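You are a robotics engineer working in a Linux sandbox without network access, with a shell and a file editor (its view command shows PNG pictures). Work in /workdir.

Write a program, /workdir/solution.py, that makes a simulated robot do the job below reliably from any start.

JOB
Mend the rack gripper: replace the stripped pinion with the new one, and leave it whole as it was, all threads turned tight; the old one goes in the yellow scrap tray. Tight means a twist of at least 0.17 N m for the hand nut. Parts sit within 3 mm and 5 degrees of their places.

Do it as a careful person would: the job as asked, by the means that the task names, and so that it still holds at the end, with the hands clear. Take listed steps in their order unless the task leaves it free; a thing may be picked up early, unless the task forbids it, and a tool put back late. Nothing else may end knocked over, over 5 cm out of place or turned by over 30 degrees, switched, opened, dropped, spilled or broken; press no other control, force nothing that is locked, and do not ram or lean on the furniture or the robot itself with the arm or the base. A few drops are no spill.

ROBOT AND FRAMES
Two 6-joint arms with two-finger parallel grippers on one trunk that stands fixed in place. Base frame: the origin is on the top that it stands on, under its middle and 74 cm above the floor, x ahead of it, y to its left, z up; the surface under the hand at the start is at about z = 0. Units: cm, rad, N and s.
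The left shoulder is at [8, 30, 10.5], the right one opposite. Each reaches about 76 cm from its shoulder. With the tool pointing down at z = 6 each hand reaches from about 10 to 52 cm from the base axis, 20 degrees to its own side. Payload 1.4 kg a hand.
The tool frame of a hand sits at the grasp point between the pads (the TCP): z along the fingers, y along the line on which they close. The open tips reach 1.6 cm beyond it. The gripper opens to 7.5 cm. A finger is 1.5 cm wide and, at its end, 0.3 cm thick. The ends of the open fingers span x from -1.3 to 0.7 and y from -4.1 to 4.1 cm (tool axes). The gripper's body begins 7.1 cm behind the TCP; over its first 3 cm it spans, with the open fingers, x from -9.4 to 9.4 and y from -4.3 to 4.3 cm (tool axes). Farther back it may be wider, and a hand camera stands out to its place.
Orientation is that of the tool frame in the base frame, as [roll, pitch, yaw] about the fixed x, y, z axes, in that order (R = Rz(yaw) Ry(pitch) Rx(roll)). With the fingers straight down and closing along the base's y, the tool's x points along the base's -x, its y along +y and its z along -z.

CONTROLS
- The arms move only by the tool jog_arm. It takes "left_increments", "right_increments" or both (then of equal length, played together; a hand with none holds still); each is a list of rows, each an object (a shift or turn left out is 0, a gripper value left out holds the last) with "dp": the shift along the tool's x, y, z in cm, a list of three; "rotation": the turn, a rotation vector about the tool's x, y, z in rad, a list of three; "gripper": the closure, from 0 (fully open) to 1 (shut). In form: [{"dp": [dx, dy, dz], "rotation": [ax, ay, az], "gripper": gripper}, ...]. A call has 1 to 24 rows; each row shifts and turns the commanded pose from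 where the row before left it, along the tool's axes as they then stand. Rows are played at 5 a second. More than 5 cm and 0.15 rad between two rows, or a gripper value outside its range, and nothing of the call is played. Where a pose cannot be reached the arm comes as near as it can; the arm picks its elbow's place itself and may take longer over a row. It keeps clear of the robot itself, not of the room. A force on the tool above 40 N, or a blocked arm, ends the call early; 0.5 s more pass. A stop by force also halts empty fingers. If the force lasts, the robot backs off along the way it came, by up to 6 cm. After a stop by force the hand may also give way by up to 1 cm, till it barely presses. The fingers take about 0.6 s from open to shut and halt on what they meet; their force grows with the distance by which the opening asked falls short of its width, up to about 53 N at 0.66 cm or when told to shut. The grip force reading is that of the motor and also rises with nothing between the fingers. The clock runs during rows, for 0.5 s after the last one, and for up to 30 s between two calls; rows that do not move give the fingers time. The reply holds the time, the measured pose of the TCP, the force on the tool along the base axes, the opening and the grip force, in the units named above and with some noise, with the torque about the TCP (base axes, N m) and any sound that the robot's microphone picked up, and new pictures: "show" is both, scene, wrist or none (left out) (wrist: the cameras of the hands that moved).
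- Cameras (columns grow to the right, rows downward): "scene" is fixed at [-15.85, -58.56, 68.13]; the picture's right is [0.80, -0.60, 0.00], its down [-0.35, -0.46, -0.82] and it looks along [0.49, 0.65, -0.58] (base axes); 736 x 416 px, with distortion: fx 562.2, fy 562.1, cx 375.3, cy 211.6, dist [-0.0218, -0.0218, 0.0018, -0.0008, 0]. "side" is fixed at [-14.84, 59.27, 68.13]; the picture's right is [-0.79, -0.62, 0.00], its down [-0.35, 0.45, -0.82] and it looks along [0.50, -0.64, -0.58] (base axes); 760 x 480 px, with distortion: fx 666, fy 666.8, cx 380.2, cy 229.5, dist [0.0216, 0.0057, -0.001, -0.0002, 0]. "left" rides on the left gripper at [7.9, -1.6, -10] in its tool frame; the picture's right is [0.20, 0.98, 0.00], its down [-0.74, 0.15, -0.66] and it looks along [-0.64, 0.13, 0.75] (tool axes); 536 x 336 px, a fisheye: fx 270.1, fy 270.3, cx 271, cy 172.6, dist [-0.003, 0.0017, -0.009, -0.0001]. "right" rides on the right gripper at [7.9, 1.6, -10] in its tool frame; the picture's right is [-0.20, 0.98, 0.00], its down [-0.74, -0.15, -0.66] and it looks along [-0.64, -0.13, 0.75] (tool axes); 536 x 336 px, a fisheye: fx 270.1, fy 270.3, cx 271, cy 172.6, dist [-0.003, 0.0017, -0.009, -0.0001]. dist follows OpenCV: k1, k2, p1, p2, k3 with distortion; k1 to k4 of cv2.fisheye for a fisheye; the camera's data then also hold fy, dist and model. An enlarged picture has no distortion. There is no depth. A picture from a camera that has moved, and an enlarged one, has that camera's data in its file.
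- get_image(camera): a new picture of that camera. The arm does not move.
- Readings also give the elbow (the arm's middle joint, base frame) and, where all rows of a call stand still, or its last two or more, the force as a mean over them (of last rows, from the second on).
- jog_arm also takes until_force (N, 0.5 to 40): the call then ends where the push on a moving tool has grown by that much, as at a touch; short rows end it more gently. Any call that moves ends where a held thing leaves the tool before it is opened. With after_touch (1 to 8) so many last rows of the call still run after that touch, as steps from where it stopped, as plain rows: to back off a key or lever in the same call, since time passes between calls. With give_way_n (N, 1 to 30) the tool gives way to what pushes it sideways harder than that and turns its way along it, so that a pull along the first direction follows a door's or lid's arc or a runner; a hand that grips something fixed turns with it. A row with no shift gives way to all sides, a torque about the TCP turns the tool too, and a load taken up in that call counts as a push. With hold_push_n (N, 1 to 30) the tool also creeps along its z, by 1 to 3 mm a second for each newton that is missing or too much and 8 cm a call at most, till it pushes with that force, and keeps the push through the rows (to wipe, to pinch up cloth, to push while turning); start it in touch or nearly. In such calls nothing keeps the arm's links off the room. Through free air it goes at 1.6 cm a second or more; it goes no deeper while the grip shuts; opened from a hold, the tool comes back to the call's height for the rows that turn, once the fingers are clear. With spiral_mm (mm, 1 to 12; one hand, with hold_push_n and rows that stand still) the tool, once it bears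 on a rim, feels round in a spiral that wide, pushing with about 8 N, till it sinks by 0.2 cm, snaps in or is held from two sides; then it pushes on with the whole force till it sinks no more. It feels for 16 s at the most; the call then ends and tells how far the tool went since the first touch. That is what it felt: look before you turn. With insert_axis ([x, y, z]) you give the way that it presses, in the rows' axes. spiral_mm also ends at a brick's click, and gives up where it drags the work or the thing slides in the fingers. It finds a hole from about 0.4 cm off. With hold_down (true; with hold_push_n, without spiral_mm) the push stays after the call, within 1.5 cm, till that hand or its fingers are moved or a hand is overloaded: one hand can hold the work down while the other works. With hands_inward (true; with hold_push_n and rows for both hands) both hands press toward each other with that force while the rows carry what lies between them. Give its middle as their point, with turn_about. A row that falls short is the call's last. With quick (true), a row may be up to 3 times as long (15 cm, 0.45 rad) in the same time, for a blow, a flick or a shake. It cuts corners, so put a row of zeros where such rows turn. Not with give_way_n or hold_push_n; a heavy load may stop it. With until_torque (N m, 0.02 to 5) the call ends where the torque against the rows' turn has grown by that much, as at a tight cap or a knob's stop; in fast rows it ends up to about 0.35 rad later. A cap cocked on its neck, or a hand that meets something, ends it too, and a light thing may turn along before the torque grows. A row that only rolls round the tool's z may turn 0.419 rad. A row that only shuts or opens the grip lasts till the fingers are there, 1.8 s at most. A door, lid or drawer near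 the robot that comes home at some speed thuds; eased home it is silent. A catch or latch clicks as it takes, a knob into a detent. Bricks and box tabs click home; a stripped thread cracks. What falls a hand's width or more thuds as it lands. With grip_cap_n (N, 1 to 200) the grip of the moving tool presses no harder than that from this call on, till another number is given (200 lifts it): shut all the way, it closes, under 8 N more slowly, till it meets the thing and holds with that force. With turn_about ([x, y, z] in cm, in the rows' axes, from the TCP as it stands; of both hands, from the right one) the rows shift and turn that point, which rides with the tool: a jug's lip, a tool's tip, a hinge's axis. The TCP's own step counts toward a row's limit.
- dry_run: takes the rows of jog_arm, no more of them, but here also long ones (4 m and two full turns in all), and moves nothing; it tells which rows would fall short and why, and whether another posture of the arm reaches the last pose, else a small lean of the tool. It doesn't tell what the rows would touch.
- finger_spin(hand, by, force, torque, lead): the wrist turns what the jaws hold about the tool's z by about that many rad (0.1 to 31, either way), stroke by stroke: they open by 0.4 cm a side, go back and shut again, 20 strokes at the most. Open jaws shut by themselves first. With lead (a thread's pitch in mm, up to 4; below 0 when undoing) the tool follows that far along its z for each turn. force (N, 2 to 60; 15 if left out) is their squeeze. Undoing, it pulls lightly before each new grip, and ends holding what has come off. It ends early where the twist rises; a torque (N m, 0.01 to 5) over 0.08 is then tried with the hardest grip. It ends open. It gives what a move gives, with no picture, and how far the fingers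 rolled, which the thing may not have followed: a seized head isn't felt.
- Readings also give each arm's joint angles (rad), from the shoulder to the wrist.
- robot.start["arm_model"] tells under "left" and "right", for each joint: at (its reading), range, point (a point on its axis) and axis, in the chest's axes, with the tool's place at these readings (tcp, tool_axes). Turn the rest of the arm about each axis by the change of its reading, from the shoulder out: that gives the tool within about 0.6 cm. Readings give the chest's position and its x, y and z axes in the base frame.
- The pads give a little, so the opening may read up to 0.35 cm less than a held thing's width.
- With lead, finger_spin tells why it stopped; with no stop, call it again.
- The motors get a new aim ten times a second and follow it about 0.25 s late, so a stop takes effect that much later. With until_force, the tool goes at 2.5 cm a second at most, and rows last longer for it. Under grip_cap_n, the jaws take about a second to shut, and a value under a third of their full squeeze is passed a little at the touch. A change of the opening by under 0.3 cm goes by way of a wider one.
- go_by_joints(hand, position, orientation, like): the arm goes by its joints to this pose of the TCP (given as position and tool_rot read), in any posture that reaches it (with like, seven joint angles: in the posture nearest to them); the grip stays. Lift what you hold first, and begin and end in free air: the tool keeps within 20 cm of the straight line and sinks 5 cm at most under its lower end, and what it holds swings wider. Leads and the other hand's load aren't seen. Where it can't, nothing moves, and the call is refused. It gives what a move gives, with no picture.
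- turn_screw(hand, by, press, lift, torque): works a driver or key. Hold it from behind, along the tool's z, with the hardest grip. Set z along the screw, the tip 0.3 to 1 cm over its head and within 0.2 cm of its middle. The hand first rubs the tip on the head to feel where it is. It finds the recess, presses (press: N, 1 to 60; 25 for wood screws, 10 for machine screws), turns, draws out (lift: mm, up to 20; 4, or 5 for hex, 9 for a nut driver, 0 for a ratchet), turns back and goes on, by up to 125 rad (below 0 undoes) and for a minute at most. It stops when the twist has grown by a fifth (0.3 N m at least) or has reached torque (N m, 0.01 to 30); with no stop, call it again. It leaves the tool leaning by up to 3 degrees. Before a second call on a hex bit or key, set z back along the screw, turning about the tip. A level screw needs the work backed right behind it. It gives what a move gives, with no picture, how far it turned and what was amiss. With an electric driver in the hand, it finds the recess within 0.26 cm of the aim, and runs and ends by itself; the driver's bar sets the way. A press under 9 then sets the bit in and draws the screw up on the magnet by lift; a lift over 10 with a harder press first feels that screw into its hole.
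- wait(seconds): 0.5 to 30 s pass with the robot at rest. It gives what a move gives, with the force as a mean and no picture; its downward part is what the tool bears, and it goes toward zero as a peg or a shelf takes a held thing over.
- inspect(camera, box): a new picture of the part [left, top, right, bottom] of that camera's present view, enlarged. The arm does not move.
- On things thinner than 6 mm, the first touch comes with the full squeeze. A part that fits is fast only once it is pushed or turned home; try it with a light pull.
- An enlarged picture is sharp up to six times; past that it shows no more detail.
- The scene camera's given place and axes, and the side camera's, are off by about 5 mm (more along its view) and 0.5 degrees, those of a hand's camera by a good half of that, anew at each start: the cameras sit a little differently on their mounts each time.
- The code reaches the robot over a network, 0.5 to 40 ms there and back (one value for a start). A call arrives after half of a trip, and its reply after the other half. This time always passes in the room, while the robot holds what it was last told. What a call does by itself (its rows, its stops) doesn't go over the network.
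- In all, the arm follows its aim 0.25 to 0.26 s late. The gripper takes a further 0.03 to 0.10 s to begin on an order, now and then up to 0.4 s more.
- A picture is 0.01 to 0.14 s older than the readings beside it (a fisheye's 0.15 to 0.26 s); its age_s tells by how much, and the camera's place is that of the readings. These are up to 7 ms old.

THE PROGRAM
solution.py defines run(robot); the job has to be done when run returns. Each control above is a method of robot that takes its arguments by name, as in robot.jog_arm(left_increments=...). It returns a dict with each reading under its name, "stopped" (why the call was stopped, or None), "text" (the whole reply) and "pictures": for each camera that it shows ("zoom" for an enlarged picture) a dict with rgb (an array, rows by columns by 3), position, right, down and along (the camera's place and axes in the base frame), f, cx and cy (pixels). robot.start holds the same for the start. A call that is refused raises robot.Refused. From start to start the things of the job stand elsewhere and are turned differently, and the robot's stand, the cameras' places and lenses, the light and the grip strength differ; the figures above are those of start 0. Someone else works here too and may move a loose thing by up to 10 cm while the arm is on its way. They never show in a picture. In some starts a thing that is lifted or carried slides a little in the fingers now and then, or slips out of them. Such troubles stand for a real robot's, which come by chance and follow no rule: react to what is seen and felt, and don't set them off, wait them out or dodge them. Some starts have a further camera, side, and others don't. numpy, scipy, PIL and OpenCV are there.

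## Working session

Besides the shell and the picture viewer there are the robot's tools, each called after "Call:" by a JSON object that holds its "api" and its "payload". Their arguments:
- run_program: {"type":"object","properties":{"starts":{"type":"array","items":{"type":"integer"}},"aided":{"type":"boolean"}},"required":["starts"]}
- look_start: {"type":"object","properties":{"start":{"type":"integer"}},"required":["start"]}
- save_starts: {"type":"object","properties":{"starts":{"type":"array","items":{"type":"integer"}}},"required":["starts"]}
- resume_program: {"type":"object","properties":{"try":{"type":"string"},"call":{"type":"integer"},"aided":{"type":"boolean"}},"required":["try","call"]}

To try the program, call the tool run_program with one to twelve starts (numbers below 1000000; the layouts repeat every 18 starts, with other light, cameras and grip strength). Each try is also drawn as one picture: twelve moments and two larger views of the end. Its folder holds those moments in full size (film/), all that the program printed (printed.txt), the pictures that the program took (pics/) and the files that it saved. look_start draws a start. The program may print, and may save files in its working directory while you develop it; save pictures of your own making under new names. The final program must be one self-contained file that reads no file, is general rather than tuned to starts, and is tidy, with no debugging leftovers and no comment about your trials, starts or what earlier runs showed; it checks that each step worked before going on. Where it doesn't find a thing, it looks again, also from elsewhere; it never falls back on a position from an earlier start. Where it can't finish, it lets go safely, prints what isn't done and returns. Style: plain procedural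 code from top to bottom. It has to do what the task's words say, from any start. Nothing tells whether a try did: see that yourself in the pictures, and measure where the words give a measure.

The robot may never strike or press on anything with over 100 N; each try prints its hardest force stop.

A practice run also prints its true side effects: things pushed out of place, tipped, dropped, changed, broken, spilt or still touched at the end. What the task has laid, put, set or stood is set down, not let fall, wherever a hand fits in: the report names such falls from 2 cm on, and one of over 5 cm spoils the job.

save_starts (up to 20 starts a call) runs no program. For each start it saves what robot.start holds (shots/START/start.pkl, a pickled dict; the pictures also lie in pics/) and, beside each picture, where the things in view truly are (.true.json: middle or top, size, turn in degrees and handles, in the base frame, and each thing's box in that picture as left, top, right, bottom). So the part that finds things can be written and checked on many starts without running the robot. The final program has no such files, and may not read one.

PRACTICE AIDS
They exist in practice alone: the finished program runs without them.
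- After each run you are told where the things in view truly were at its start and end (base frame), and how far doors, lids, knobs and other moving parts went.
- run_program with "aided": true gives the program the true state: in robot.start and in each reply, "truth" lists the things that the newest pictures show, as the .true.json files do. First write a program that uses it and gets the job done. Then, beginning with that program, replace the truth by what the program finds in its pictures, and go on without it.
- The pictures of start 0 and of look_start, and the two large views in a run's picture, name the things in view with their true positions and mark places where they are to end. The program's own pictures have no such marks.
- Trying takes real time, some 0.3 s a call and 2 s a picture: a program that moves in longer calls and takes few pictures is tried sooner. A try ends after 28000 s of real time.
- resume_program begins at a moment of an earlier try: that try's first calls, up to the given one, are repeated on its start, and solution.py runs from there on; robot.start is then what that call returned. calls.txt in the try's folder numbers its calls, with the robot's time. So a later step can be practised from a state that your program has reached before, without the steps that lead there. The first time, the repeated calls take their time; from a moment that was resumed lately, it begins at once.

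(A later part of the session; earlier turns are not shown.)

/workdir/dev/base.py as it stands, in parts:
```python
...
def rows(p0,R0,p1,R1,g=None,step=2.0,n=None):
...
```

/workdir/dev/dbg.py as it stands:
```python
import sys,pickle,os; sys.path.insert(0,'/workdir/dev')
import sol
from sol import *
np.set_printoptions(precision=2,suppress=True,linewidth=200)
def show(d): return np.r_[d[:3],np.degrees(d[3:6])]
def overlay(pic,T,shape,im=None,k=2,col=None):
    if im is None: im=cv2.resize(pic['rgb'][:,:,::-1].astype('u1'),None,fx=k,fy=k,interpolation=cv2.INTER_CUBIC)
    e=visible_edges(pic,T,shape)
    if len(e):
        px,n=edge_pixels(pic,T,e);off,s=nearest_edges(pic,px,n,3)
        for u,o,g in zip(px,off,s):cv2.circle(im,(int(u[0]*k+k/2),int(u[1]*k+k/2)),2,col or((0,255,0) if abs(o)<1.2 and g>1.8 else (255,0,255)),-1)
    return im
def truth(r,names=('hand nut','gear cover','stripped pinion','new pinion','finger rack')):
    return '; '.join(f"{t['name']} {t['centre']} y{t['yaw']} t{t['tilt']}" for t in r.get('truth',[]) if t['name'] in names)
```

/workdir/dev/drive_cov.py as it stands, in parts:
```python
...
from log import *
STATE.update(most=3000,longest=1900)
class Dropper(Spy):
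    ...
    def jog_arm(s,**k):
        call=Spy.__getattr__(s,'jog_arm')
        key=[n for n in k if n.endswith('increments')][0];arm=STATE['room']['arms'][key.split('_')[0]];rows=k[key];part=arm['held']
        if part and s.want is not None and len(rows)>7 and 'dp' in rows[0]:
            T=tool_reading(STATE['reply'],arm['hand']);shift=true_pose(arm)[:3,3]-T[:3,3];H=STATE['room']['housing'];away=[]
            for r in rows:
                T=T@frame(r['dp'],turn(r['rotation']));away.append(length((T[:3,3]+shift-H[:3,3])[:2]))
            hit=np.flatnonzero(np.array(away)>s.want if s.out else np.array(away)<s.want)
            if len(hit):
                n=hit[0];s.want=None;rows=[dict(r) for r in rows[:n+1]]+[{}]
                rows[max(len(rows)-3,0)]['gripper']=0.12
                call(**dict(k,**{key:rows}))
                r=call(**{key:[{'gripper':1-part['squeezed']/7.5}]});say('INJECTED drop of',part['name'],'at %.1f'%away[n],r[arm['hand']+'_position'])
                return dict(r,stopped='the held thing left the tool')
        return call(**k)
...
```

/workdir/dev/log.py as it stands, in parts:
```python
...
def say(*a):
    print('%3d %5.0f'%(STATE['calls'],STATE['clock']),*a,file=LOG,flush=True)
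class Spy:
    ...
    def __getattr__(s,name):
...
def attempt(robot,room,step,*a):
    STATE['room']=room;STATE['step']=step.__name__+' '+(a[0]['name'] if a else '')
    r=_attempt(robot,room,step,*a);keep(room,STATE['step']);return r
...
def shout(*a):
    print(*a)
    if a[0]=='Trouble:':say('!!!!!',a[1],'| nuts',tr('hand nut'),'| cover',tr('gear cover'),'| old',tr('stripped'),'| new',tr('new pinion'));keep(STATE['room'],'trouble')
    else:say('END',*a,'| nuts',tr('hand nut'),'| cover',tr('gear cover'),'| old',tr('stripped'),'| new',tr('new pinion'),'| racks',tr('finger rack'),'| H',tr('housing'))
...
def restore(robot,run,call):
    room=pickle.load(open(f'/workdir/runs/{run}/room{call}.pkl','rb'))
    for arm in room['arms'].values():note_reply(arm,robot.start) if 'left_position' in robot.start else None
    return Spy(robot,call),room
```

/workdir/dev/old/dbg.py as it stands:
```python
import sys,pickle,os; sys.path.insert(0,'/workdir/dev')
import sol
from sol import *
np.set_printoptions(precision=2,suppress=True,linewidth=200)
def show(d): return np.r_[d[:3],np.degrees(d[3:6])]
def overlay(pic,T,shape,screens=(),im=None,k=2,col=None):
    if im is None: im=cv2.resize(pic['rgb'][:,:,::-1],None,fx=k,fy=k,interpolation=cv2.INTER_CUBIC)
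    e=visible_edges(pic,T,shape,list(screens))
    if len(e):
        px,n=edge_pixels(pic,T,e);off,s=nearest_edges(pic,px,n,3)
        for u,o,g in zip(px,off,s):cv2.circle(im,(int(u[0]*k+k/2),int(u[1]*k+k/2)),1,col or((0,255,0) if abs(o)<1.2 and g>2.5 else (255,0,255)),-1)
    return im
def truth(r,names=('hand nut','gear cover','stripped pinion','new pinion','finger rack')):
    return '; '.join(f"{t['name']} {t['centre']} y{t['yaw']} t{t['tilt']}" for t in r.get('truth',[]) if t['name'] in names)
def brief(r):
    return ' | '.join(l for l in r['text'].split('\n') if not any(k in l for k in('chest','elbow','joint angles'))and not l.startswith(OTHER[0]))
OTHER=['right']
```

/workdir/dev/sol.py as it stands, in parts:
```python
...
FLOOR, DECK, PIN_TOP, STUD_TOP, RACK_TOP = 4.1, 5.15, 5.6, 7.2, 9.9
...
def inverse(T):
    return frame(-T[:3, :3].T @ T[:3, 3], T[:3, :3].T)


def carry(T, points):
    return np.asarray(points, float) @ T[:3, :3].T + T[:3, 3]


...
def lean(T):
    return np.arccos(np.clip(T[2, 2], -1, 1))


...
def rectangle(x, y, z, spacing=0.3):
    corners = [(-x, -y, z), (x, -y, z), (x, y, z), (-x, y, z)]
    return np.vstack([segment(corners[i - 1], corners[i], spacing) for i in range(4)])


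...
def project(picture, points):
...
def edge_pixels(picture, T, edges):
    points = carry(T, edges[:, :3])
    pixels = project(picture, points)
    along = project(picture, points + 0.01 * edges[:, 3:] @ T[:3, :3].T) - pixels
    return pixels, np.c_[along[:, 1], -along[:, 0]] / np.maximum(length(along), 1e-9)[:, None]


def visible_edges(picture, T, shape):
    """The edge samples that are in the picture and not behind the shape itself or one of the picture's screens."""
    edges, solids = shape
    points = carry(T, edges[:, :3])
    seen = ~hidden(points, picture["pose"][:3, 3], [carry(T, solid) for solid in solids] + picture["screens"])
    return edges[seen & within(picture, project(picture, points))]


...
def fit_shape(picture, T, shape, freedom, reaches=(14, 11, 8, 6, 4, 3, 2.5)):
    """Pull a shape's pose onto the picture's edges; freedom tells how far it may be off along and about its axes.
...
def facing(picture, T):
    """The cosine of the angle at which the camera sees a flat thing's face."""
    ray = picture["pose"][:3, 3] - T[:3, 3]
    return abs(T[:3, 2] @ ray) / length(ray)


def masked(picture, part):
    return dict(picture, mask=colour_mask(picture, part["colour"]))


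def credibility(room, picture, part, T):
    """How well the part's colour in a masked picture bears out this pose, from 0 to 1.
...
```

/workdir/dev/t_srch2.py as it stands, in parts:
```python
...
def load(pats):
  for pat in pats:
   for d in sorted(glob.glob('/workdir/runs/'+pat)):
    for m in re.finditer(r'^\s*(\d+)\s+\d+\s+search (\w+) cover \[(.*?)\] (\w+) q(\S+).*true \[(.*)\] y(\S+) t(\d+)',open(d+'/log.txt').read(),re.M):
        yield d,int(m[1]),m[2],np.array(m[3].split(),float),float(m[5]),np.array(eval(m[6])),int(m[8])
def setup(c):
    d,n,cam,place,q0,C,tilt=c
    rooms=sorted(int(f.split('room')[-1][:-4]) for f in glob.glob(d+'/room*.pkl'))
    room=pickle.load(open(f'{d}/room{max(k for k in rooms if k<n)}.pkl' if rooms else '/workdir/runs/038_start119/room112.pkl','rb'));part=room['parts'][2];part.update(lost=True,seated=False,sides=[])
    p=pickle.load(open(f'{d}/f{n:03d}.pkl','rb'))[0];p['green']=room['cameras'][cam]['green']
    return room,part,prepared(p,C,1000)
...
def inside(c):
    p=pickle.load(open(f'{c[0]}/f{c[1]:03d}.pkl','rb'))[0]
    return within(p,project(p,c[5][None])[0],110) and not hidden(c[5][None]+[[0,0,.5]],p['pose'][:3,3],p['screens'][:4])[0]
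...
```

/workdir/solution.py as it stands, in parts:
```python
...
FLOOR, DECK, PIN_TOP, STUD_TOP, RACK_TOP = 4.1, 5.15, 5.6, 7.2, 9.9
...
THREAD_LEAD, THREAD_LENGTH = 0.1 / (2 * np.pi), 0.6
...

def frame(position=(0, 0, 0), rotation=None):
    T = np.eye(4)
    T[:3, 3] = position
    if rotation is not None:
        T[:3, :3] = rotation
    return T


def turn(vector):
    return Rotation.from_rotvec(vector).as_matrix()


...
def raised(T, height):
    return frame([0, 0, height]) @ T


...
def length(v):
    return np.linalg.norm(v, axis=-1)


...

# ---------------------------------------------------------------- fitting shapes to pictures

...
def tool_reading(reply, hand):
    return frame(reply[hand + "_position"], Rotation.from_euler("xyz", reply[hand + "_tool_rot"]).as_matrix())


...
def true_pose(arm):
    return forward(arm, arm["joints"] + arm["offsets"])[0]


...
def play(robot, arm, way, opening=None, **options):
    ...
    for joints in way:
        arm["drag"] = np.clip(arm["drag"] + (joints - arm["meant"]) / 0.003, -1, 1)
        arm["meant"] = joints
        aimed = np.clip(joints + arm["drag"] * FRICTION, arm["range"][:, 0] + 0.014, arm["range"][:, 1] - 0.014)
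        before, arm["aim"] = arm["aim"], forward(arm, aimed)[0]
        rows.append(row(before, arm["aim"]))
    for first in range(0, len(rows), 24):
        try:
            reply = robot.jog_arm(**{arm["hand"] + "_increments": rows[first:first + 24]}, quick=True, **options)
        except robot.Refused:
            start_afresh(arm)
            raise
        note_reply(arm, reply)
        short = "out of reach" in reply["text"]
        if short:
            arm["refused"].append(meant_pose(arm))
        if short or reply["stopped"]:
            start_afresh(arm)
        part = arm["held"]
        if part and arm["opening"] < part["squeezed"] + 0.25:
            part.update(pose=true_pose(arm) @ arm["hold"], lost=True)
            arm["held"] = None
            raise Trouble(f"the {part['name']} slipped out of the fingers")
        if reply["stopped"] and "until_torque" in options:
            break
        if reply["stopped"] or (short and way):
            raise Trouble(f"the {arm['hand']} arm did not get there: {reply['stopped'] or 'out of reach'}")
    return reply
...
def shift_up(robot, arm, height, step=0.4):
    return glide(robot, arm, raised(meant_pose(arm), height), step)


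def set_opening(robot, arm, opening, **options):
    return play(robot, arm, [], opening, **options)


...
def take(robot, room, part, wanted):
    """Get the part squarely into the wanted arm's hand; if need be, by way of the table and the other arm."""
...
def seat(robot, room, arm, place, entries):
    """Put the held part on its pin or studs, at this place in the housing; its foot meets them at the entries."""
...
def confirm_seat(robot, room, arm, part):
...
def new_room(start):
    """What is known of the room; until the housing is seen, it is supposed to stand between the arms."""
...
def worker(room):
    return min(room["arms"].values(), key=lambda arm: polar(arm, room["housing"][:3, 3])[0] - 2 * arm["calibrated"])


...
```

View /tmp/m.png

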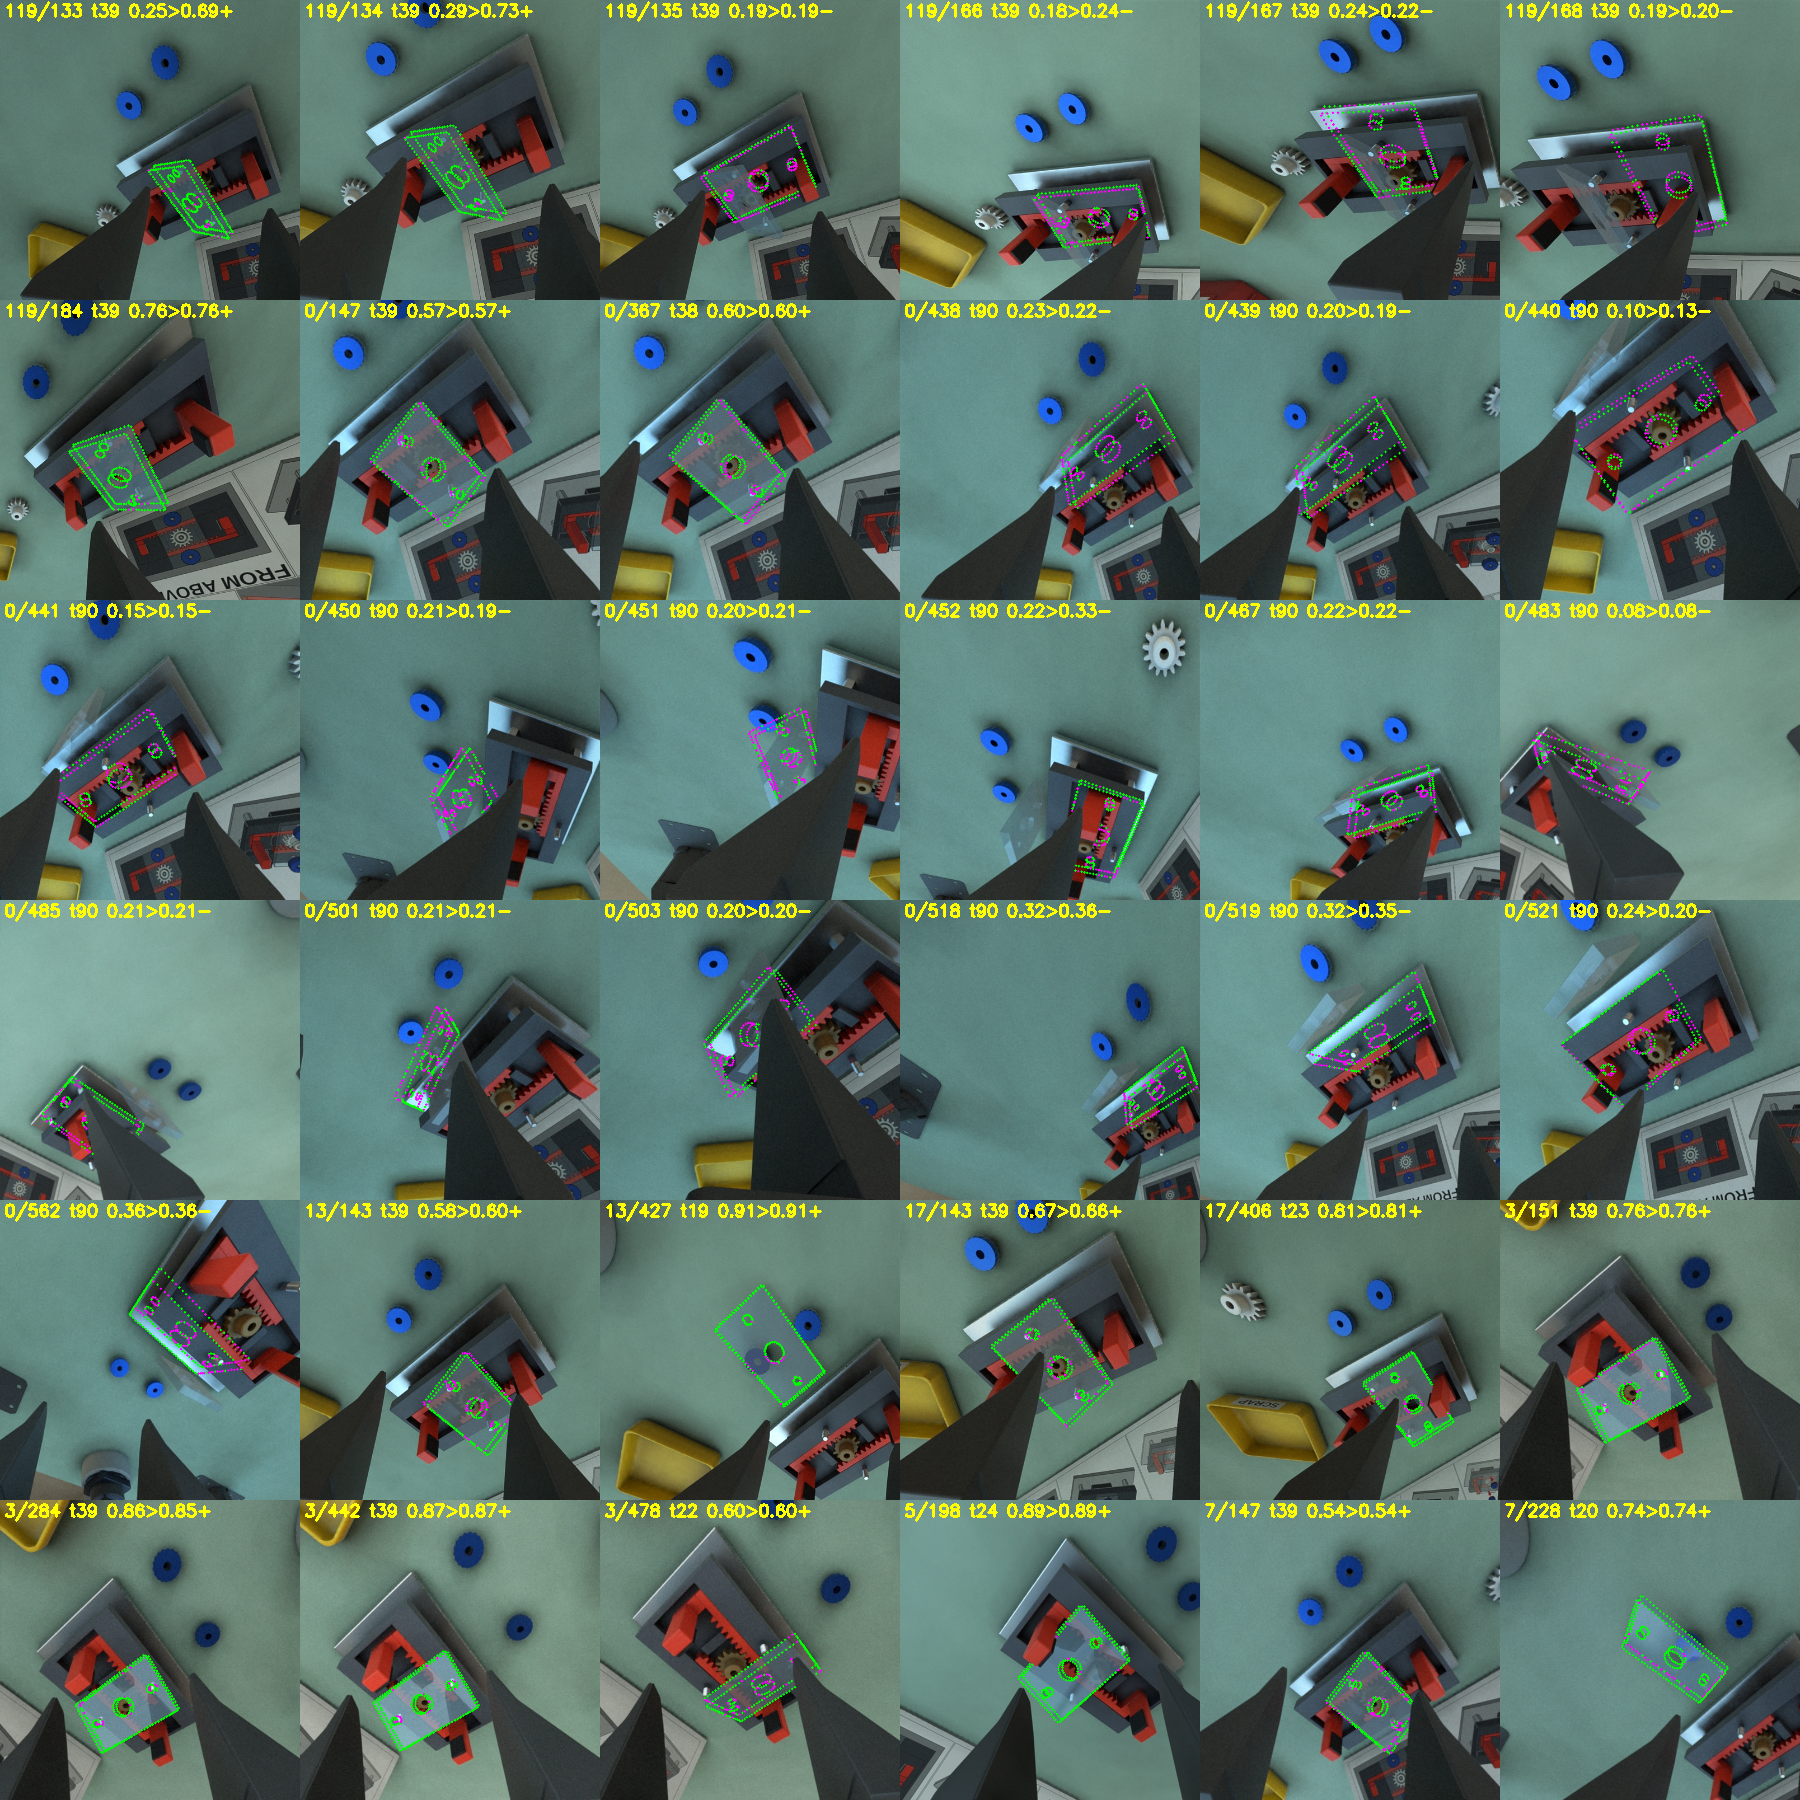

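```bash
cd /workdir/dev && export OMP_NUM_THREADS=1 && cat > t_cred.py <<'EOF'
from t_srch2 import *
ims=[]
for c in load(['040_*']):
    if c[4]<.45 or c[4]>.7:continue
    room,part,p=setup(c);T=pickle.load(open(f'{c[0]}/f{c[1]:03d}.pkl','rb'))[2][0];m=masked(p,part)
    T2,q=fit_shape(p,T,part['shape'],[1,1,1,.15,.15,.2],(3,2.5))
    face=np.r_[rectangle(4,2.4,.4,.6),rectangle(2.3,1.4,.4,.6)]
    u,v=edge_pixels(p,T,visible_edges(p,T,(face,[])))[0].astype(int).T
    outside=(np.abs(carry(inverse(room['housing'])@T,face[:,:3]))>[4,7.2,DECK-.6]).any(1).mean()
    print(c[0][-7:],c[1],'q0 %.2f q %.2f cred %.2f facing %.2f seen %.2f tint %.2f outside %.2f'%(c[4],q,credibility(room,m,part,T),facing(p,T),len(u)/len(face),m['mask'][v,u].mean(),outside),T[:3,3],'t%.0f'%np.degrees(lean(T)),c[5])
    im=overlay(p,T,part['shape'],k=1);im[m['mask']]=(im[m['mask']]*.7+[76,0,0]).astype('u1');px=project(p,T[None,:3,3])[0].astype(int);x,y=np.clip(px-140,0,256)
    ims.append(cv2.resize(im[y:y+280,x:x+280],(400,400)))
while len(ims)%4:ims.append(ims[0]*0)
cv2.imwrite('/tmp/m.png',np.vstack([np.hstack(ims[i:i+4]) for i in range(0,8,4)]))
EOF
python3 t_cred.py
```

```text
_start0 147 q0 0.57 q 0.56 cred 1.00 facing 0.85 seen 1.00 tint 1.00 outside 1.00 [28.73  5.27  7.1 ] t37 [29.1  5.5  7.2]
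_start0 367 q0 0.60 q 0.58 cred 1.00 facing 0.86 seen 1.00 tint 1.00 outside 1.00 [28.57  5.33  7.02] t35 [28.9  5.6  7.2]
start13 143 q0 0.58 q 0.57 cred 1.00 facing 0.82 seen 0.97 tint 1.00 outside 1.00 [29.12  5.42  7.06] t37 [28.9  5.6  7.2]
start17 143 q0 0.67 q 0.66 cred 1.00 facing 0.92 seen 0.90 tint 1.00 outside 1.00 [23.22 11.04  7.14] t38 [24.  10.6  7.2]
_start3 478 q0 0.60 q 0.60 cred 1.00 facing 0.53 seen 0.96 tint 0.88 outside 1.00 [22.17  1.87  7.27] t25 [23.2  2.6  6.6]
_start7 147 q0 0.54 q 0.53 cred 1.00 facing 0.82 seen 0.97 tint 1.00 outside 1.00 [28.88  5.53  7.24] t37 [29.   5.5  7.2]
_start7 303 q0 0.49 q 0.49 cred 1.00 facing 0.83 seen 0.94 tint 1.00 outside 1.00 [28.89  5.7   7.2 ] t37 [29.   5.7  7.2]
_start7 442 q0 0.54 q 0.55 cred 1.00 facing 0.82 seen 0.93 tint 1.00 outside 1.00 [28.9   5.57  7.11] t35 [29.3  5.7  7.2]
_start7 629 q0 0.67 q 0.66 cred 1.00 facing 0.80 seen 0.91 tint 1.00 outside 1.00 [29.06  5.54  7.09] t40 [29.4  5.6  7.2]
```

View /tmp/m.png

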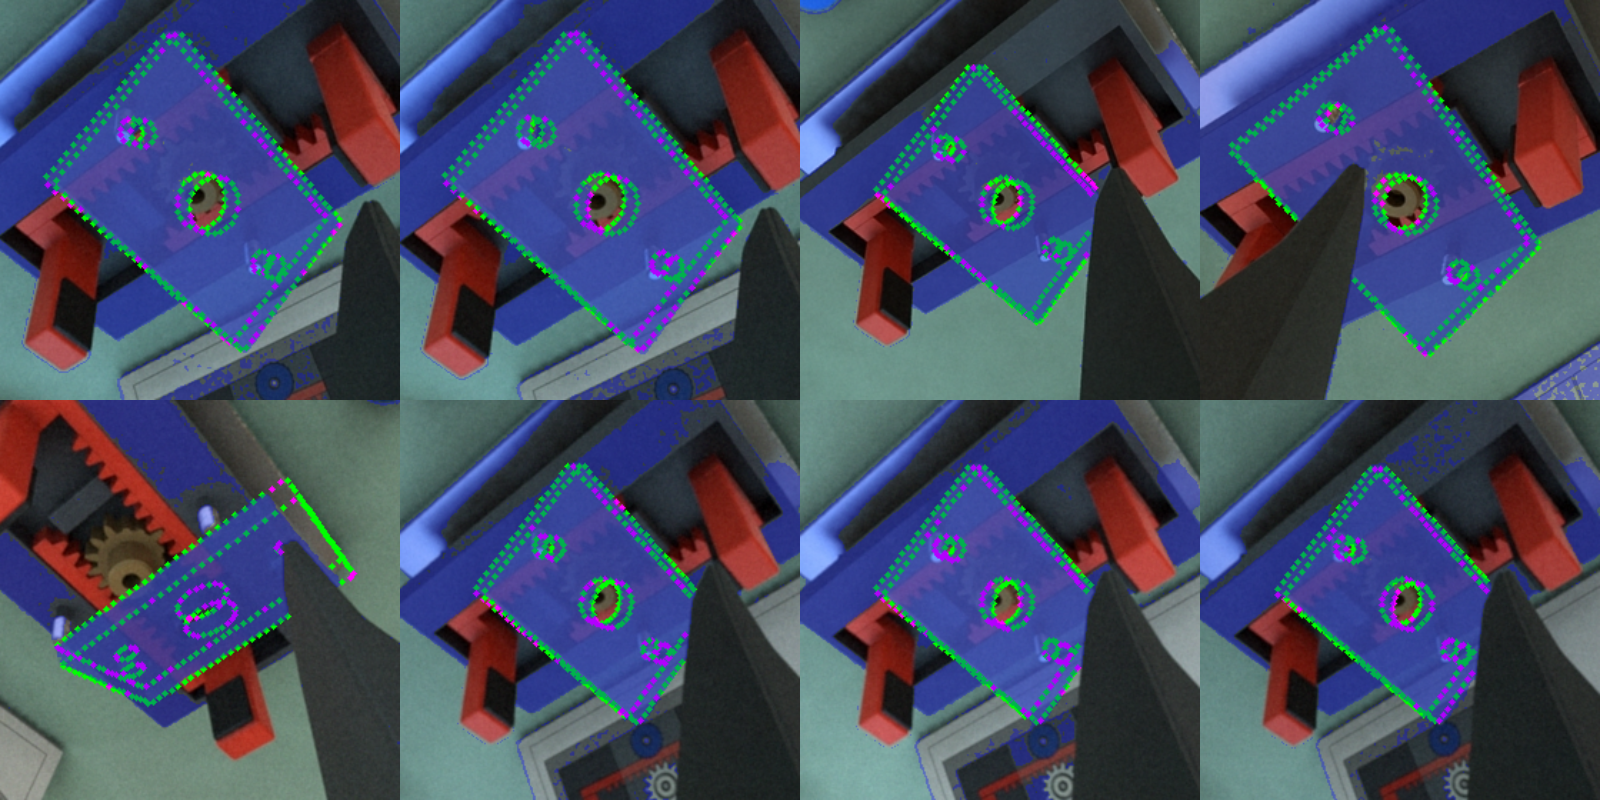

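```bash
cd /workdir && for d in runs/025_*; do echo "== $d $(tail -1 $d/printed.txt | cut -c1-60)"; python3 - $d <<'EOF'
import sys,re
L=open(sys.argv[1]+'/log.txt').read().split('\n')
inj=[i for i,l in enumerate(L) if 'INJECTED' in l]+[len(L)]
for a,b in zip(inj,inj[1:]):
    l=L[a];name=re.search(r'drop of (.*) share',l)[1];tr=[x for x in L[a+1:b] if '!!!!!' in x]
    k={'near nut':'nuts','far nut':'nuts','stripped pinion':'old','new pinion':'new','cover':'cover'}[name]
    pos=re.search(r'\| %s ([^|]*)'%k,tr[min(1,len(tr)-1)])[1] if tr else ''
    ws=[x.split('!!!!! ')[1].split('|')[0].strip()[-42:] for x in tr[1:]]
    print('  ',l.split()[0],name,l[l.find('['):],'->',pos[:75],'|',len(ws),sorted(set(ws)))
EOF
done 2>&1 | cut -c1-290
```

```text
== runs/025_start1 Not done: take off the near nut, take off the far nut, take 
   54 near nut [13.57, -6.3, 10.79] -> [0.9, -4.8, 0.7] y116 t0; [27.3, -5.0, 6.6] y-90 t0  | 9 ['neither hand can get at the near nut']
== runs/025_start13 Not done: scrap the stripped pinion, fit the new pinion, fit
   142 stripped pinion [26.76, -2.55, 14.21] -> [29.4, 4.1, 6.0] y-47 t74  | 2 ['the stripped pinion is nowhere to be seen']
== runs/025_start15 Done.
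   56 near nut [15.02, 13.45, 8.92] -> [17.1, 8.1, 0.7] y-58 t0; [27.3, 5.0, 6.6] y-90 t0  | 0 []
   197 stripped pinion [19.3, 0.01, 14.2] -> [23.5, 3.1, 6.5] y-94 t20  | 0 []
   291 new pinion [24.75, 6.81, 14.05] -> [10.6, 6.1, 1.2] y-119 t0 | 0 []
   419 near nut [19.91, 9.04, 11.5] -> [14.1, 11.4, 0.7] y-59 t0; [27.3, 5.0, 6.6] y146 t0  | 0 []
== runs/025_start16 Not done: scrap the stripped pinion, fit the new pinion, fit
   95 far nut [21.42, -8.14, 13.24] -> [19.5, -5.0, 0.7] y-89 t0; [27.1, -6.7, 6.6] y140 t0  | 0 []
   194 stripped pinion [37.14, -18.4, 10.61] -> [33.7, -17.7, 1.1] y-33 t111  | 2 ['the stripped pinion is nowhere to be seen']
== runs/025_start20 Not done: fit the new pinion, fit the cover, screw on the fa
   100 far nut [25.07, 4.96, 13.15] -> [19.9, 1.7, 0.7] y83 t0; [27.3, 5.4, 6.7] y42 t4  | 0 []
   205 new pinion [27.12, 7.24, 14.25] -> [16.4, 23.4, 1.2] y-125 t121 | 9 ['neither hand can get at the new pinion']
== runs/025_start21 Done.
   182 new pinion [3.71, 10.14, 9.03] -> [2.6, 12.4, 1.2] y-175 t0 | 0 []
   264 far nut [25.95, -1.19, 13.36] -> [14.7, -3.0, 0.7] y-53 t0; [20.3, 2.4, 6.6] y-48 t0  | 0 []
== runs/025_start22 Not done: screw on the near nut, leave the racks as they wer
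   53 near nut [22.57, 1.27, 11.2] -> [22.3, 3.6, 1.1] y82 t153; [32.3, 5.0, 6.6] y-90 t0  | 0 []
   176 stripped pinion [28.89, -9.18, 12.11] -> [29.0, -6.5, 1.2] y-96 t0  | 0 []
   337 near nut [24.4, 3.25, 13.04] -> [28.5, 9.1, 4.9] y108 t10; [32.3, 5.0, 6.6] y-34 t0  | 9 ['ingers have no proper hold of the near nut']
== runs/025_start24 Done.
   60 near nut [24.63, 13.97, 12.69] -> [9.6, 16.1, 0.7] y139 t0; [32.3, 15.0, 6.6] y-90 t0  | 0 []
   167 stripped pinion [25.63, 2.38, 14.22] -> [33.7, -15.0, 1.1] y156 t111  | 0 []
   294 new pinion [29.89, 18.5, 14.22] -> [30.4, 24.9, 1.7] y20 t22 | 0 []
   387 far nut [28.56, 14.47, 13.35] -> [20.0, 11.8, 0.7] y-16 t0; [22.0, 17.5, 1.2] y-121 t90  | 0 []
== runs/025_start32 Not done: screw on the far nut, screw on the near nut, leave
   55 near nut [24.2, 8.83, 12.75] -> [11.1, -1.7, 0.7] y-30 t180; [32.3, 10.0, 6.6] y-90 t0  | 0 []
   113 far nut [25.24, 13.59, 13.1] -> [19.2, 4.0, 0.7] y-30 t180; [32.3, 10.0, 6.6] y-90 t0  | 0 []
   214 new pinion [29.28, 10.74, 14.28] -> [13.8, 10.0, 1.2] y110 t0 | 0 []
   287 far nut [31.68, 11.13, 13.06] -> [19.2, 4.0, 0.7] y-30 t180; [32.3, 10.0, 6.6] y-90 t0  | 9 ['fingers have no proper hold of the far nut', 'the far nut slipped out of the fingers']
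== runs/025_start35 Not done: take off the far nut, take off the cover, scrap th
   96 far nut [16.01, 4.34, 12.96] -> [14.5, 9.9, 0.7] y134 t0; [10.9, 2.1, 1.8] y39 t89  | 19 ['hand cannot bring the far nut to its place']
== runs/025_start5 Done.
   63 near nut [18.17, -3.99, 11.31] -> [20.7, -5.0, 7.2] y-102 t0; [27.3, -5.0, 6.6] y-90 t0  | 2 ['the commanded pose is now the measured one']
   159 far nut [17.75, -1.44, 13.81] -> [14.8, -5.4, 0.7] y130 t0; [22.9, -2.8, 6.6] y128 t0  | 0 []
   233 stripped pinion [29.26, -25.17, 10.4] -> [29.5, -19.8, 1.2] y-88 t0  | 0 []
   285 new pinion [23.29, -1.61, 13.84] -> [21.2, 9.8, 1.6] y3 t90 | 0 []
== runs/025_start9 Not done: take off the far nut, take off the cover, scrap th
   93 far nut [19.69, -16.55, 10.89] -> [19.4, -11.4, 0.7] y-45 t0; [26.8, -15.1, 7.1] y116 t70  | 2 ['the far nut is nowhere to be seen']
```

```bash
cd /workdir && cat > dev/drive_low.py <<'EOF'
import sys; sys.path.insert(0,'/workdir/dev')
from log import *
STATE.update(most=3000,longest=1900)
class Dropper(Spy):
    want=None
    def jog_arm(s,**k):
        call=Spy.__getattr__(s,'jog_arm')
        key=[n for n in k if n.endswith('increments')][0];arm=STATE['room']['arms'][key.split('_')[0]];rows=k[key];part=arm['held']
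        if part and s.want is not None and len(rows)>7 and 'dp' in rows[0]:
            T=tool_reading(STATE['reply'],arm['hand']);shift=true_pose(arm)[:3,3]-T[:3,3];H=STATE['room']['housing']@part['place'];away=[];z=[]
            for r in rows:
                T=T@frame(r['dp'],turn(r['rotation']));away.append(length((T[:3,3]+shift-H[:3,3])[:2]));z.append(T[2,3]+shift[2])
            away,z=np.array(away),np.array(z)
            hit=np.flatnonzero((away>s.want)&(z>9.3) if s.out else away<s.want)
            if s.want<0.2:hit=np.flatnonzero((away<.8)&(z>9.3)&(z<11.5))
            if len(hit):
                n=hit[0];s.want=None;rows=[dict(r) for r in rows[:n+1]]+[{}]
                rows[max(len(rows)-2,0)]['gripper']=1-(part['width']+.8)/7.5
                call(**dict(k,**{key:rows}))
                r=call(**{key:[{'gripper':1-part['squeezed']/7.5}]});say('INJECTED drop of',part['name'],'at %.1f'%away[n],r[arm['hand']+'_position'])
                return dict(r,stopped='the held thing left the tool')
        return call(**k)
def put_on(robot,room,nut):
    arm=worker(room)
    if nut['seated']:return
    sol.take(robot,room,nut,arm);sol.seat(robot,room,arm,raised(nut['place'],THREAD_LENGTH),[STUD_TOP]);arm['held']=None
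    sol.set_opening(robot,arm,nut['gape']);sol.shift_up(robot,arm,2.5,.8);sol.confirm_seat(robot,room,arm,nut)
def run(robot):
    spy=Dropper(robot);rng=np.random.default_rng(int(robot.start['pictures']['scene']['rgb'].sum()))
    x=[t['centre'][0] for t in robot.start['truth'] if t['name']=='new pinion'][0]
    kind={31.1:'nut',14.3:'nut',8.9:'nut',29.1:'new'}.get(round(x,1),'old');print(kind)
    def cycle(part,back):
        while True:
            spy.want,spy.out=max(rng.uniform(-3,5),0),True
            if not sol.attempt(spy,room,sol.take_off,part):break
            spy.want,spy.out=max(rng.uniform(-2,5),0),False
            if not sol.attempt(spy,room,back,part):break
        spy.want=None;print('GAVE UP',part['name']);sol.attempt(spy,room,sol.free_hands);part['lost']=False
    try:
        room=sol.new_room(robot.start);near,far,cover,old,new=room['parts']
        assert sol.attempt(spy,room,sol.survey)
        if kind=='nut':
            cycle(far if x<10 else near,put_on);cycle(near if x<10 else far,put_on)
        else:
            for p in(near,far,cover):assert sol.attempt(spy,room,sol.take_off,p)
            if kind=='new':assert sol.attempt(spy,room,sol.scrap,old) and sol.attempt(spy,room,sol.fit_in,new)
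            cycle(old if kind=='old' else new,sol.fit_in)
    except Exception as e:print(repr(e))
EOF
sed -i "s/    print(\*a)$/    STATE.get('quiet') and a[0]=='Trouble:' or print(*a)/" dev/log.py && sed -i 's/STATE.update(most=3000,longest=1900)/STATE.update(most=3000,longest=1800,quiet=True)/' dev/drive_low.py && python3 -c "
import ast;ast.parse(open('dev/drive_low.py').read());ast.parse(open('dev/log.py').read())" && cp dev/drive_low.py solution.py
```

```text
(no output)
```

Call:
{"api": "run_program", "payload": {"starts": [0,3,5,7,13,17], "aided": true}}

```text
start 0: the program ran to its end; ended at 1061 s after 685 calls; force stops 0; side effects: none; picture: runs/041_start0/film.png
truly, at the start (base frame, cm): finger rack middle [29.7, 6.8, 7.0], turned -90.0 degrees; finger rack middle [28.3, 3.2, 7.0], turned 90.0 degrees; new pinion middle [31.1, 22.9, 1.2], turned -179.0 degrees; gear cover middle [29.0, 5.0, 5.6], turned -90.0 degrees; hand nut middle [25.7, 5.0, 6.6], turned -90.0 degrees; hand nut middle [32.3, 5.0, 6.6], turned -90.0 degrees; stripped pinion middle [29.0, 5.0, 5.3], turned -90.0 degrees; yellow scrap tray top [40.2, -21.9, 0.4], turned -51.0 degrees; scrap tray middle [40.2, -21.9, 1.5], turned -51.0 degrees; leaflet middle [49.6, 12.3, 13.3], turned -92.0 degrees; gripper housing middle [29.0, 5.0, 3.6], turned -90.0 degrees; parts bin middle [62.0, -47.0, 6.3], turned -94.0 degrees; steel parts dish middle [63.0, 55.0, 2.1], turned -90.0 degrees
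truly, at the end (base frame, cm): finger rack middle [29.7, 6.8, 7.0], turned -90.0 degrees; finger rack middle [28.3, 3.1, 7.0], turned 90.0 degrees; new pinion middle [31.1, 22.9, 1.2], turned -179.0 degrees; gear cover middle [29.1, 5.0, 5.6], turned -90.0 degrees; hand nut middle [-7.5, 27.9, 0.7], turned -130.0 degrees; hand nut middle [29.9, 0.9, 5.3], turned 157.0 degrees; stripped pinion middle [29.0, 4.9, 5.3], turned -88.0 degrees; yellow scrap tray top [40.2, -21.9, 0.4], turned -51.0 degrees; gripper housing middle [29.0, 5.0, 3.6], turned -90.0 degrees; scrap tray middle [40.2, -21.9, 1.5], turned -51.0 degrees; leaflet middle [49.6, 12.3, 13.3], turned -92.0 degrees
nut
GAVE UP near nut
AssertionError('capped')

start 3: the program ran to its end; ended at 929 s after 494 calls; force stops 0; side effects: none; picture: runs/041_start3/film.png
truly, at the start (base frame, cm): finger rack middle [24.7, 1.8, 7.0], turned -90.0 degrees; finger rack middle [23.3, -1.8, 7.0], turned 90.0 degrees; new pinion middle [0.7, 19.0, 1.2], turned 170.0 degrees; gear cover middle [24.0, 0.0, 5.6], turned -90.0 degrees; hand nut middle [20.7, 0.0, 6.6], turned -90.0 degrees; hand nut middle [27.3, 0.0, 6.6], turned -90.0 degrees; stripped pinion middle [24.0, 0.0, 5.3], turned -90.0 degrees; yellow scrap tray top [18.4, -20.3, 0.4], turned -79.0 degrees; scrap tray middle [18.4, -20.3, 1.5], turned -79.0 degrees; leaflet middle [46.1, -11.8, 13.3], turned -90.0 degrees; steel parts dish middle [58.0, 50.0, 2.1], turned -90.0 degrees; gripper housing middle [24.0, 0.0, 3.6], turned -90.0 degrees; parts bin middle [57.0, -52.0, 6.3], turned -94.0 degrees
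truly, at the end (base frame, cm): finger rack middle [24.9, 1.7, 7.0], turned -88.0 degrees; finger rack middle [23.6, -2.2, 7.0], turned 90.0 degrees; new pinion middle [0.7, 19.0, 1.2], turned 170.0 degrees; gear cover middle [7.6, -11.8, 0.4], turned 142.0 degrees; hand nut middle [14.0, 2.5, 0.7], turned -162.0 degrees; hand nut middle [14.5, -5.7, 0.7], turned 108.0 degrees; stripped pinion middle [24.8, -4.2, 6.0], turned 91.0 degrees; yellow scrap tray top [18.4, -20.3, 0.4], turned -79.0 degrees; leaflet middle [46.1, -11.8, 13.3], turned -90.0 degrees; scrap tray middle [18.4, -20.3, 1.5], turned -79.0 degrees; gripper housing middle [24.2, -0.1, 3.6], turned -89.0 degrees; steel parts dish middle [58.0, 50.0, 2.1], turned -90.0 degrees
old
AssertionError('capped')

start 5: the program ran to its end; ended at 1107 s after 679 calls; force stops 0; side effects: grp nut0 is still touched; grp nut1 is still touched; picture: runs/041_start5/film.png
truly, at the start (base frame, cm): finger rack middle [24.7, -3.2, 7.0], turned -90.0 degrees; finger rack middle [23.3, -6.8, 7.0], turned 90.0 degrees; new pinion middle [14.3, 14.0, 1.2], turned 67.0 degrees; gear cover middle [24.0, -5.0, 5.6], turned -90.0 degrees; hand nut middle [20.7, -5.0, 6.6], turned -90.0 degrees; hand nut middle [27.3, -5.0, 6.6], turned -90.0 degrees; stripped pinion middle [24.0, -5.0, 5.3], turned -90.0 degrees; yellow scrap tray top [23.6, -35.0, 0.4], turned -120.0 degrees; scrap tray middle [23.6, -35.0, 1.5], turned -120.0 degrees; steel parts dish middle [58.0, 45.0, 2.1], turned -90.0 degrees; leaflet middle [57.2, -5.3, 13.3], turned -92.0 degrees; gripper housing middle [24.0, -5.0, 3.6], turned -90.0 degrees; parts bin middle [57.0, -57.0, 6.3], turned -94.0 degrees
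truly, at the end (base frame, cm): finger rack middle [20.0, -0.4, 7.0], turned -8.0 degrees; finger rack middle [23.5, -2.3, 7.0], turned 172.0 degrees; new pinion middle [14.3, 14.0, 1.2], turned 67.0 degrees; gear cover middle [21.8, -1.3, 5.6], turned -8.0 degrees; hand nut middle [22.3, 1.9, 8.5], turned -157.0 degrees; hand nut middle [23.3, 0.7, 7.1], turned -159.0 degrees; stripped pinion middle [21.8, -1.4, 5.3], turned -6.0 degrees; yellow scrap tray top [23.6, -35.0, 0.4], turned -120.0 degrees; gripper housing middle [21.8, -1.3, 3.6], turned -8.0 degrees; leaflet middle [57.2, -5.3, 13.3], turned -92.0 degrees; scrap tray middle [23.6, -35.0, 1.5], turned -120.0 degrees; steel parts dish middle [58.0, 45.0, 2.1], turned -90.0 degrees
nut
GAVE UP near nut
AssertionError('capped')

start 7: the program ran to its end; ended at 1018 s after 505 calls; force stops 0; side effects: none; picture: runs/041_start7/film.png
truly, at the start (base frame, cm): finger rack middle [29.7, 6.8, 7.0], turned -90.0 degrees; finger rack middle [28.3, 3.2, 7.0], turned 90.0 degrees; new pinion middle [29.7, 20.4, 1.2], turned -108.0 degrees; gear cover middle [29.0, 5.0, 5.6], turned -90.0 degrees; hand nut middle [25.7, 5.0, 6.6], turned -90.0 degrees; hand nut middle [32.3, 5.0, 6.6], turned -90.0 degrees; stripped pinion middle [29.0, 5.0, 5.3], turned -90.0 degrees; yellow scrap tray top [31.3, -25.7, 0.4], turned -109.0 degrees; leaflet middle [48.1, 12.3, 13.3], turned -90.0 degrees; scrap tray middle [31.3, -25.7, 1.5], turned -109.0 degrees; gripper housing middle [29.0, 5.0, 3.6], turned -90.0 degrees; parts bin middle [62.0, -47.0, 6.3], turned -94.0 degrees; steel parts dish middle [63.0, 55.0, 2.1], turned -90.0 degrees
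truly, at the end (base frame, cm): finger rack middle [29.7, 6.9, 7.0], turned -90.0 degrees; finger rack middle [28.3, 3.0, 7.0], turned 91.0 degrees; new pinion middle [29.7, 20.4, 1.2], turned -108.0 degrees; gear cover middle [6.0, 12.2, 0.4], turned -89.0 degrees; hand nut middle [19.5, 5.0, 0.7], turned -73.0 degrees; hand nut middle [19.5, 10.1, 0.7], turned -125.0 degrees; stripped pinion middle [20.2, -1.1, 1.2], turned -97.0 degrees; yellow scrap tray top [31.3, -25.7, 0.4], turned -109.0 degrees; gripper housing middle [29.0, 5.0, 3.6], turned -90.0 degrees; scrap tray middle [31.3, -25.7, 1.5], turned -109.0 degrees; leaflet middle [48.1, 12.3, 13.3], turned -90.0 degrees; parts bin middle [62.0, -47.0, 6.3], turned -94.0 degrees
old
AssertionError('capped')

start 13: the program ran to its end; ended at 1022 s after 652 calls; force stops 0; side effects: none; picture: runs/041_start13/film.png
truly, at the start (base frame, cm): finger rack middle [29.7, 6.8, 7.0], turned -90.0 degrees; finger rack middle [28.3, 3.2, 7.0], turned 90.0 degrees; new pinion middle [29.1, 23.7, 1.2], turned -11.0 degrees; gear cover middle [29.0, 5.0, 5.6], turned -90.0 degrees; hand nut middle [25.7, 5.0, 6.6], turned -90.0 degrees; hand nut middle [32.3, 5.0, 6.6], turned -90.0 degrees; stripped pinion middle [29.0, 5.0, 5.3], turned -90.0 degrees; yellow scrap tray top [18.9, -17.3, 0.4], turned -75.0 degrees; scrap tray middle [18.9, -17.3, 1.5], turned -75.0 degrees; gripper housing middle [29.0, 5.0, 3.6], turned -90.0 degrees; parts bin middle [62.0, -47.0, 6.3], turned -94.0 degrees; leaflet middle [62.6, -2.1, 13.3], turned -88.0 degrees; steel parts dish middle [63.0, 55.0, 2.1], turned -90.0 degrees
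truly, at the end (base frame, cm): finger rack middle [29.7, 6.9, 7.0], turned -90.0 degrees; finger rack middle [28.3, 3.2, 7.0], turned 90.0 degrees; new pinion middle [14.0, -6.1, 1.2], turned 147.0 degrees; gear cover middle [10.0, 11.0, 0.4], turned -90.0 degrees; hand nut middle [19.1, 4.0, 0.7], turned 66.0 degrees; hand nut middle [13.0, 1.6, 0.7], turned -59.0 degrees; stripped pinion middle [19.8, -17.3, 1.6], turned -90.0 degrees; yellow scrap tray top [18.9, -17.3, 0.4], turned -75.0 degrees; scrap tray middle [18.9, -17.3, 1.5], turned -75.0 degrees; gripper housing middle [29.0, 5.0, 3.6], turned -90.0 degrees; parts bin middle [62.0, -47.0, 6.3], turned -94.0 degrees
new
AssertionError('capped')

start 17: the program ran to its end; ended at 685 s after 402 calls; force stops 0; side effects: grp nut0 is still touched; picture: runs/041_start17/film.png
truly, at the start (base frame, cm): finger rack middle [24.7, 11.8, 7.0], turned -90.0 degrees; finger rack middle [23.3, 8.2, 7.0], turned 90.0 degrees; new pinion middle [8.9, 0.6, 1.2], turned -100.0 degrees; gear cover middle [24.0, 10.0, 5.6], turned -90.0 degrees; hand nut middle [20.7, 10.0, 6.6], turned -90.0 degrees; hand nut middle [27.3, 10.0, 6.6], turned -90.0 degrees; stripped pinion middle [24.0, 10.0, 5.3], turned -90.0 degrees; yellow scrap tray top [20.9, -12.0, 0.4], turned -125.0 degrees; parts bin middle [57.0, -42.0, 6.3], turned -94.0 degrees; gripper housing middle [24.0, 10.0, 3.6], turned -90.0 degrees; scrap tray middle [20.9, -12.0, 1.5], turned -125.0 degrees; leaflet middle [51.2, 1.6, 13.3], turned -75.0 degrees; steel parts dish middle [58.0, 60.0, 2.1], turned -90.0 degrees
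truly, at the end (base frame, cm): finger rack middle [24.6, 11.6, 7.0], turned -77.0 degrees; finger rack middle [23.9, 8.1, 7.0], turned 102.0 degrees; new pinion middle [8.9, 0.6, 1.2], turned -100.0 degrees; gear cover middle [24.3, 9.9, 5.6], turned -78.0 degrees; hand nut middle [14.7, 9.8, 10.9], turned -107.0 degrees; hand nut middle [27.5, 10.6, 7.2], turned 69.0 degrees; stripped pinion middle [24.3, 9.9, 5.3], turned -80.0 degrees; yellow scrap tray top [20.9, -12.0, 0.4], turned -125.0 degrees; gripper housing middle [24.3, 9.9, 3.6], turned -78.0 degrees; scrap tray middle [20.9, -12.0, 1.5], turned -125.0 degrees; parts bin middle [57.0, -42.0, 6.3], turned -94.0 degrees; leaflet middle [52.2, 1.9, 13.3], turned -77.0 degrees
nut
GAVE UP far nut
GAVE UP near nut
```

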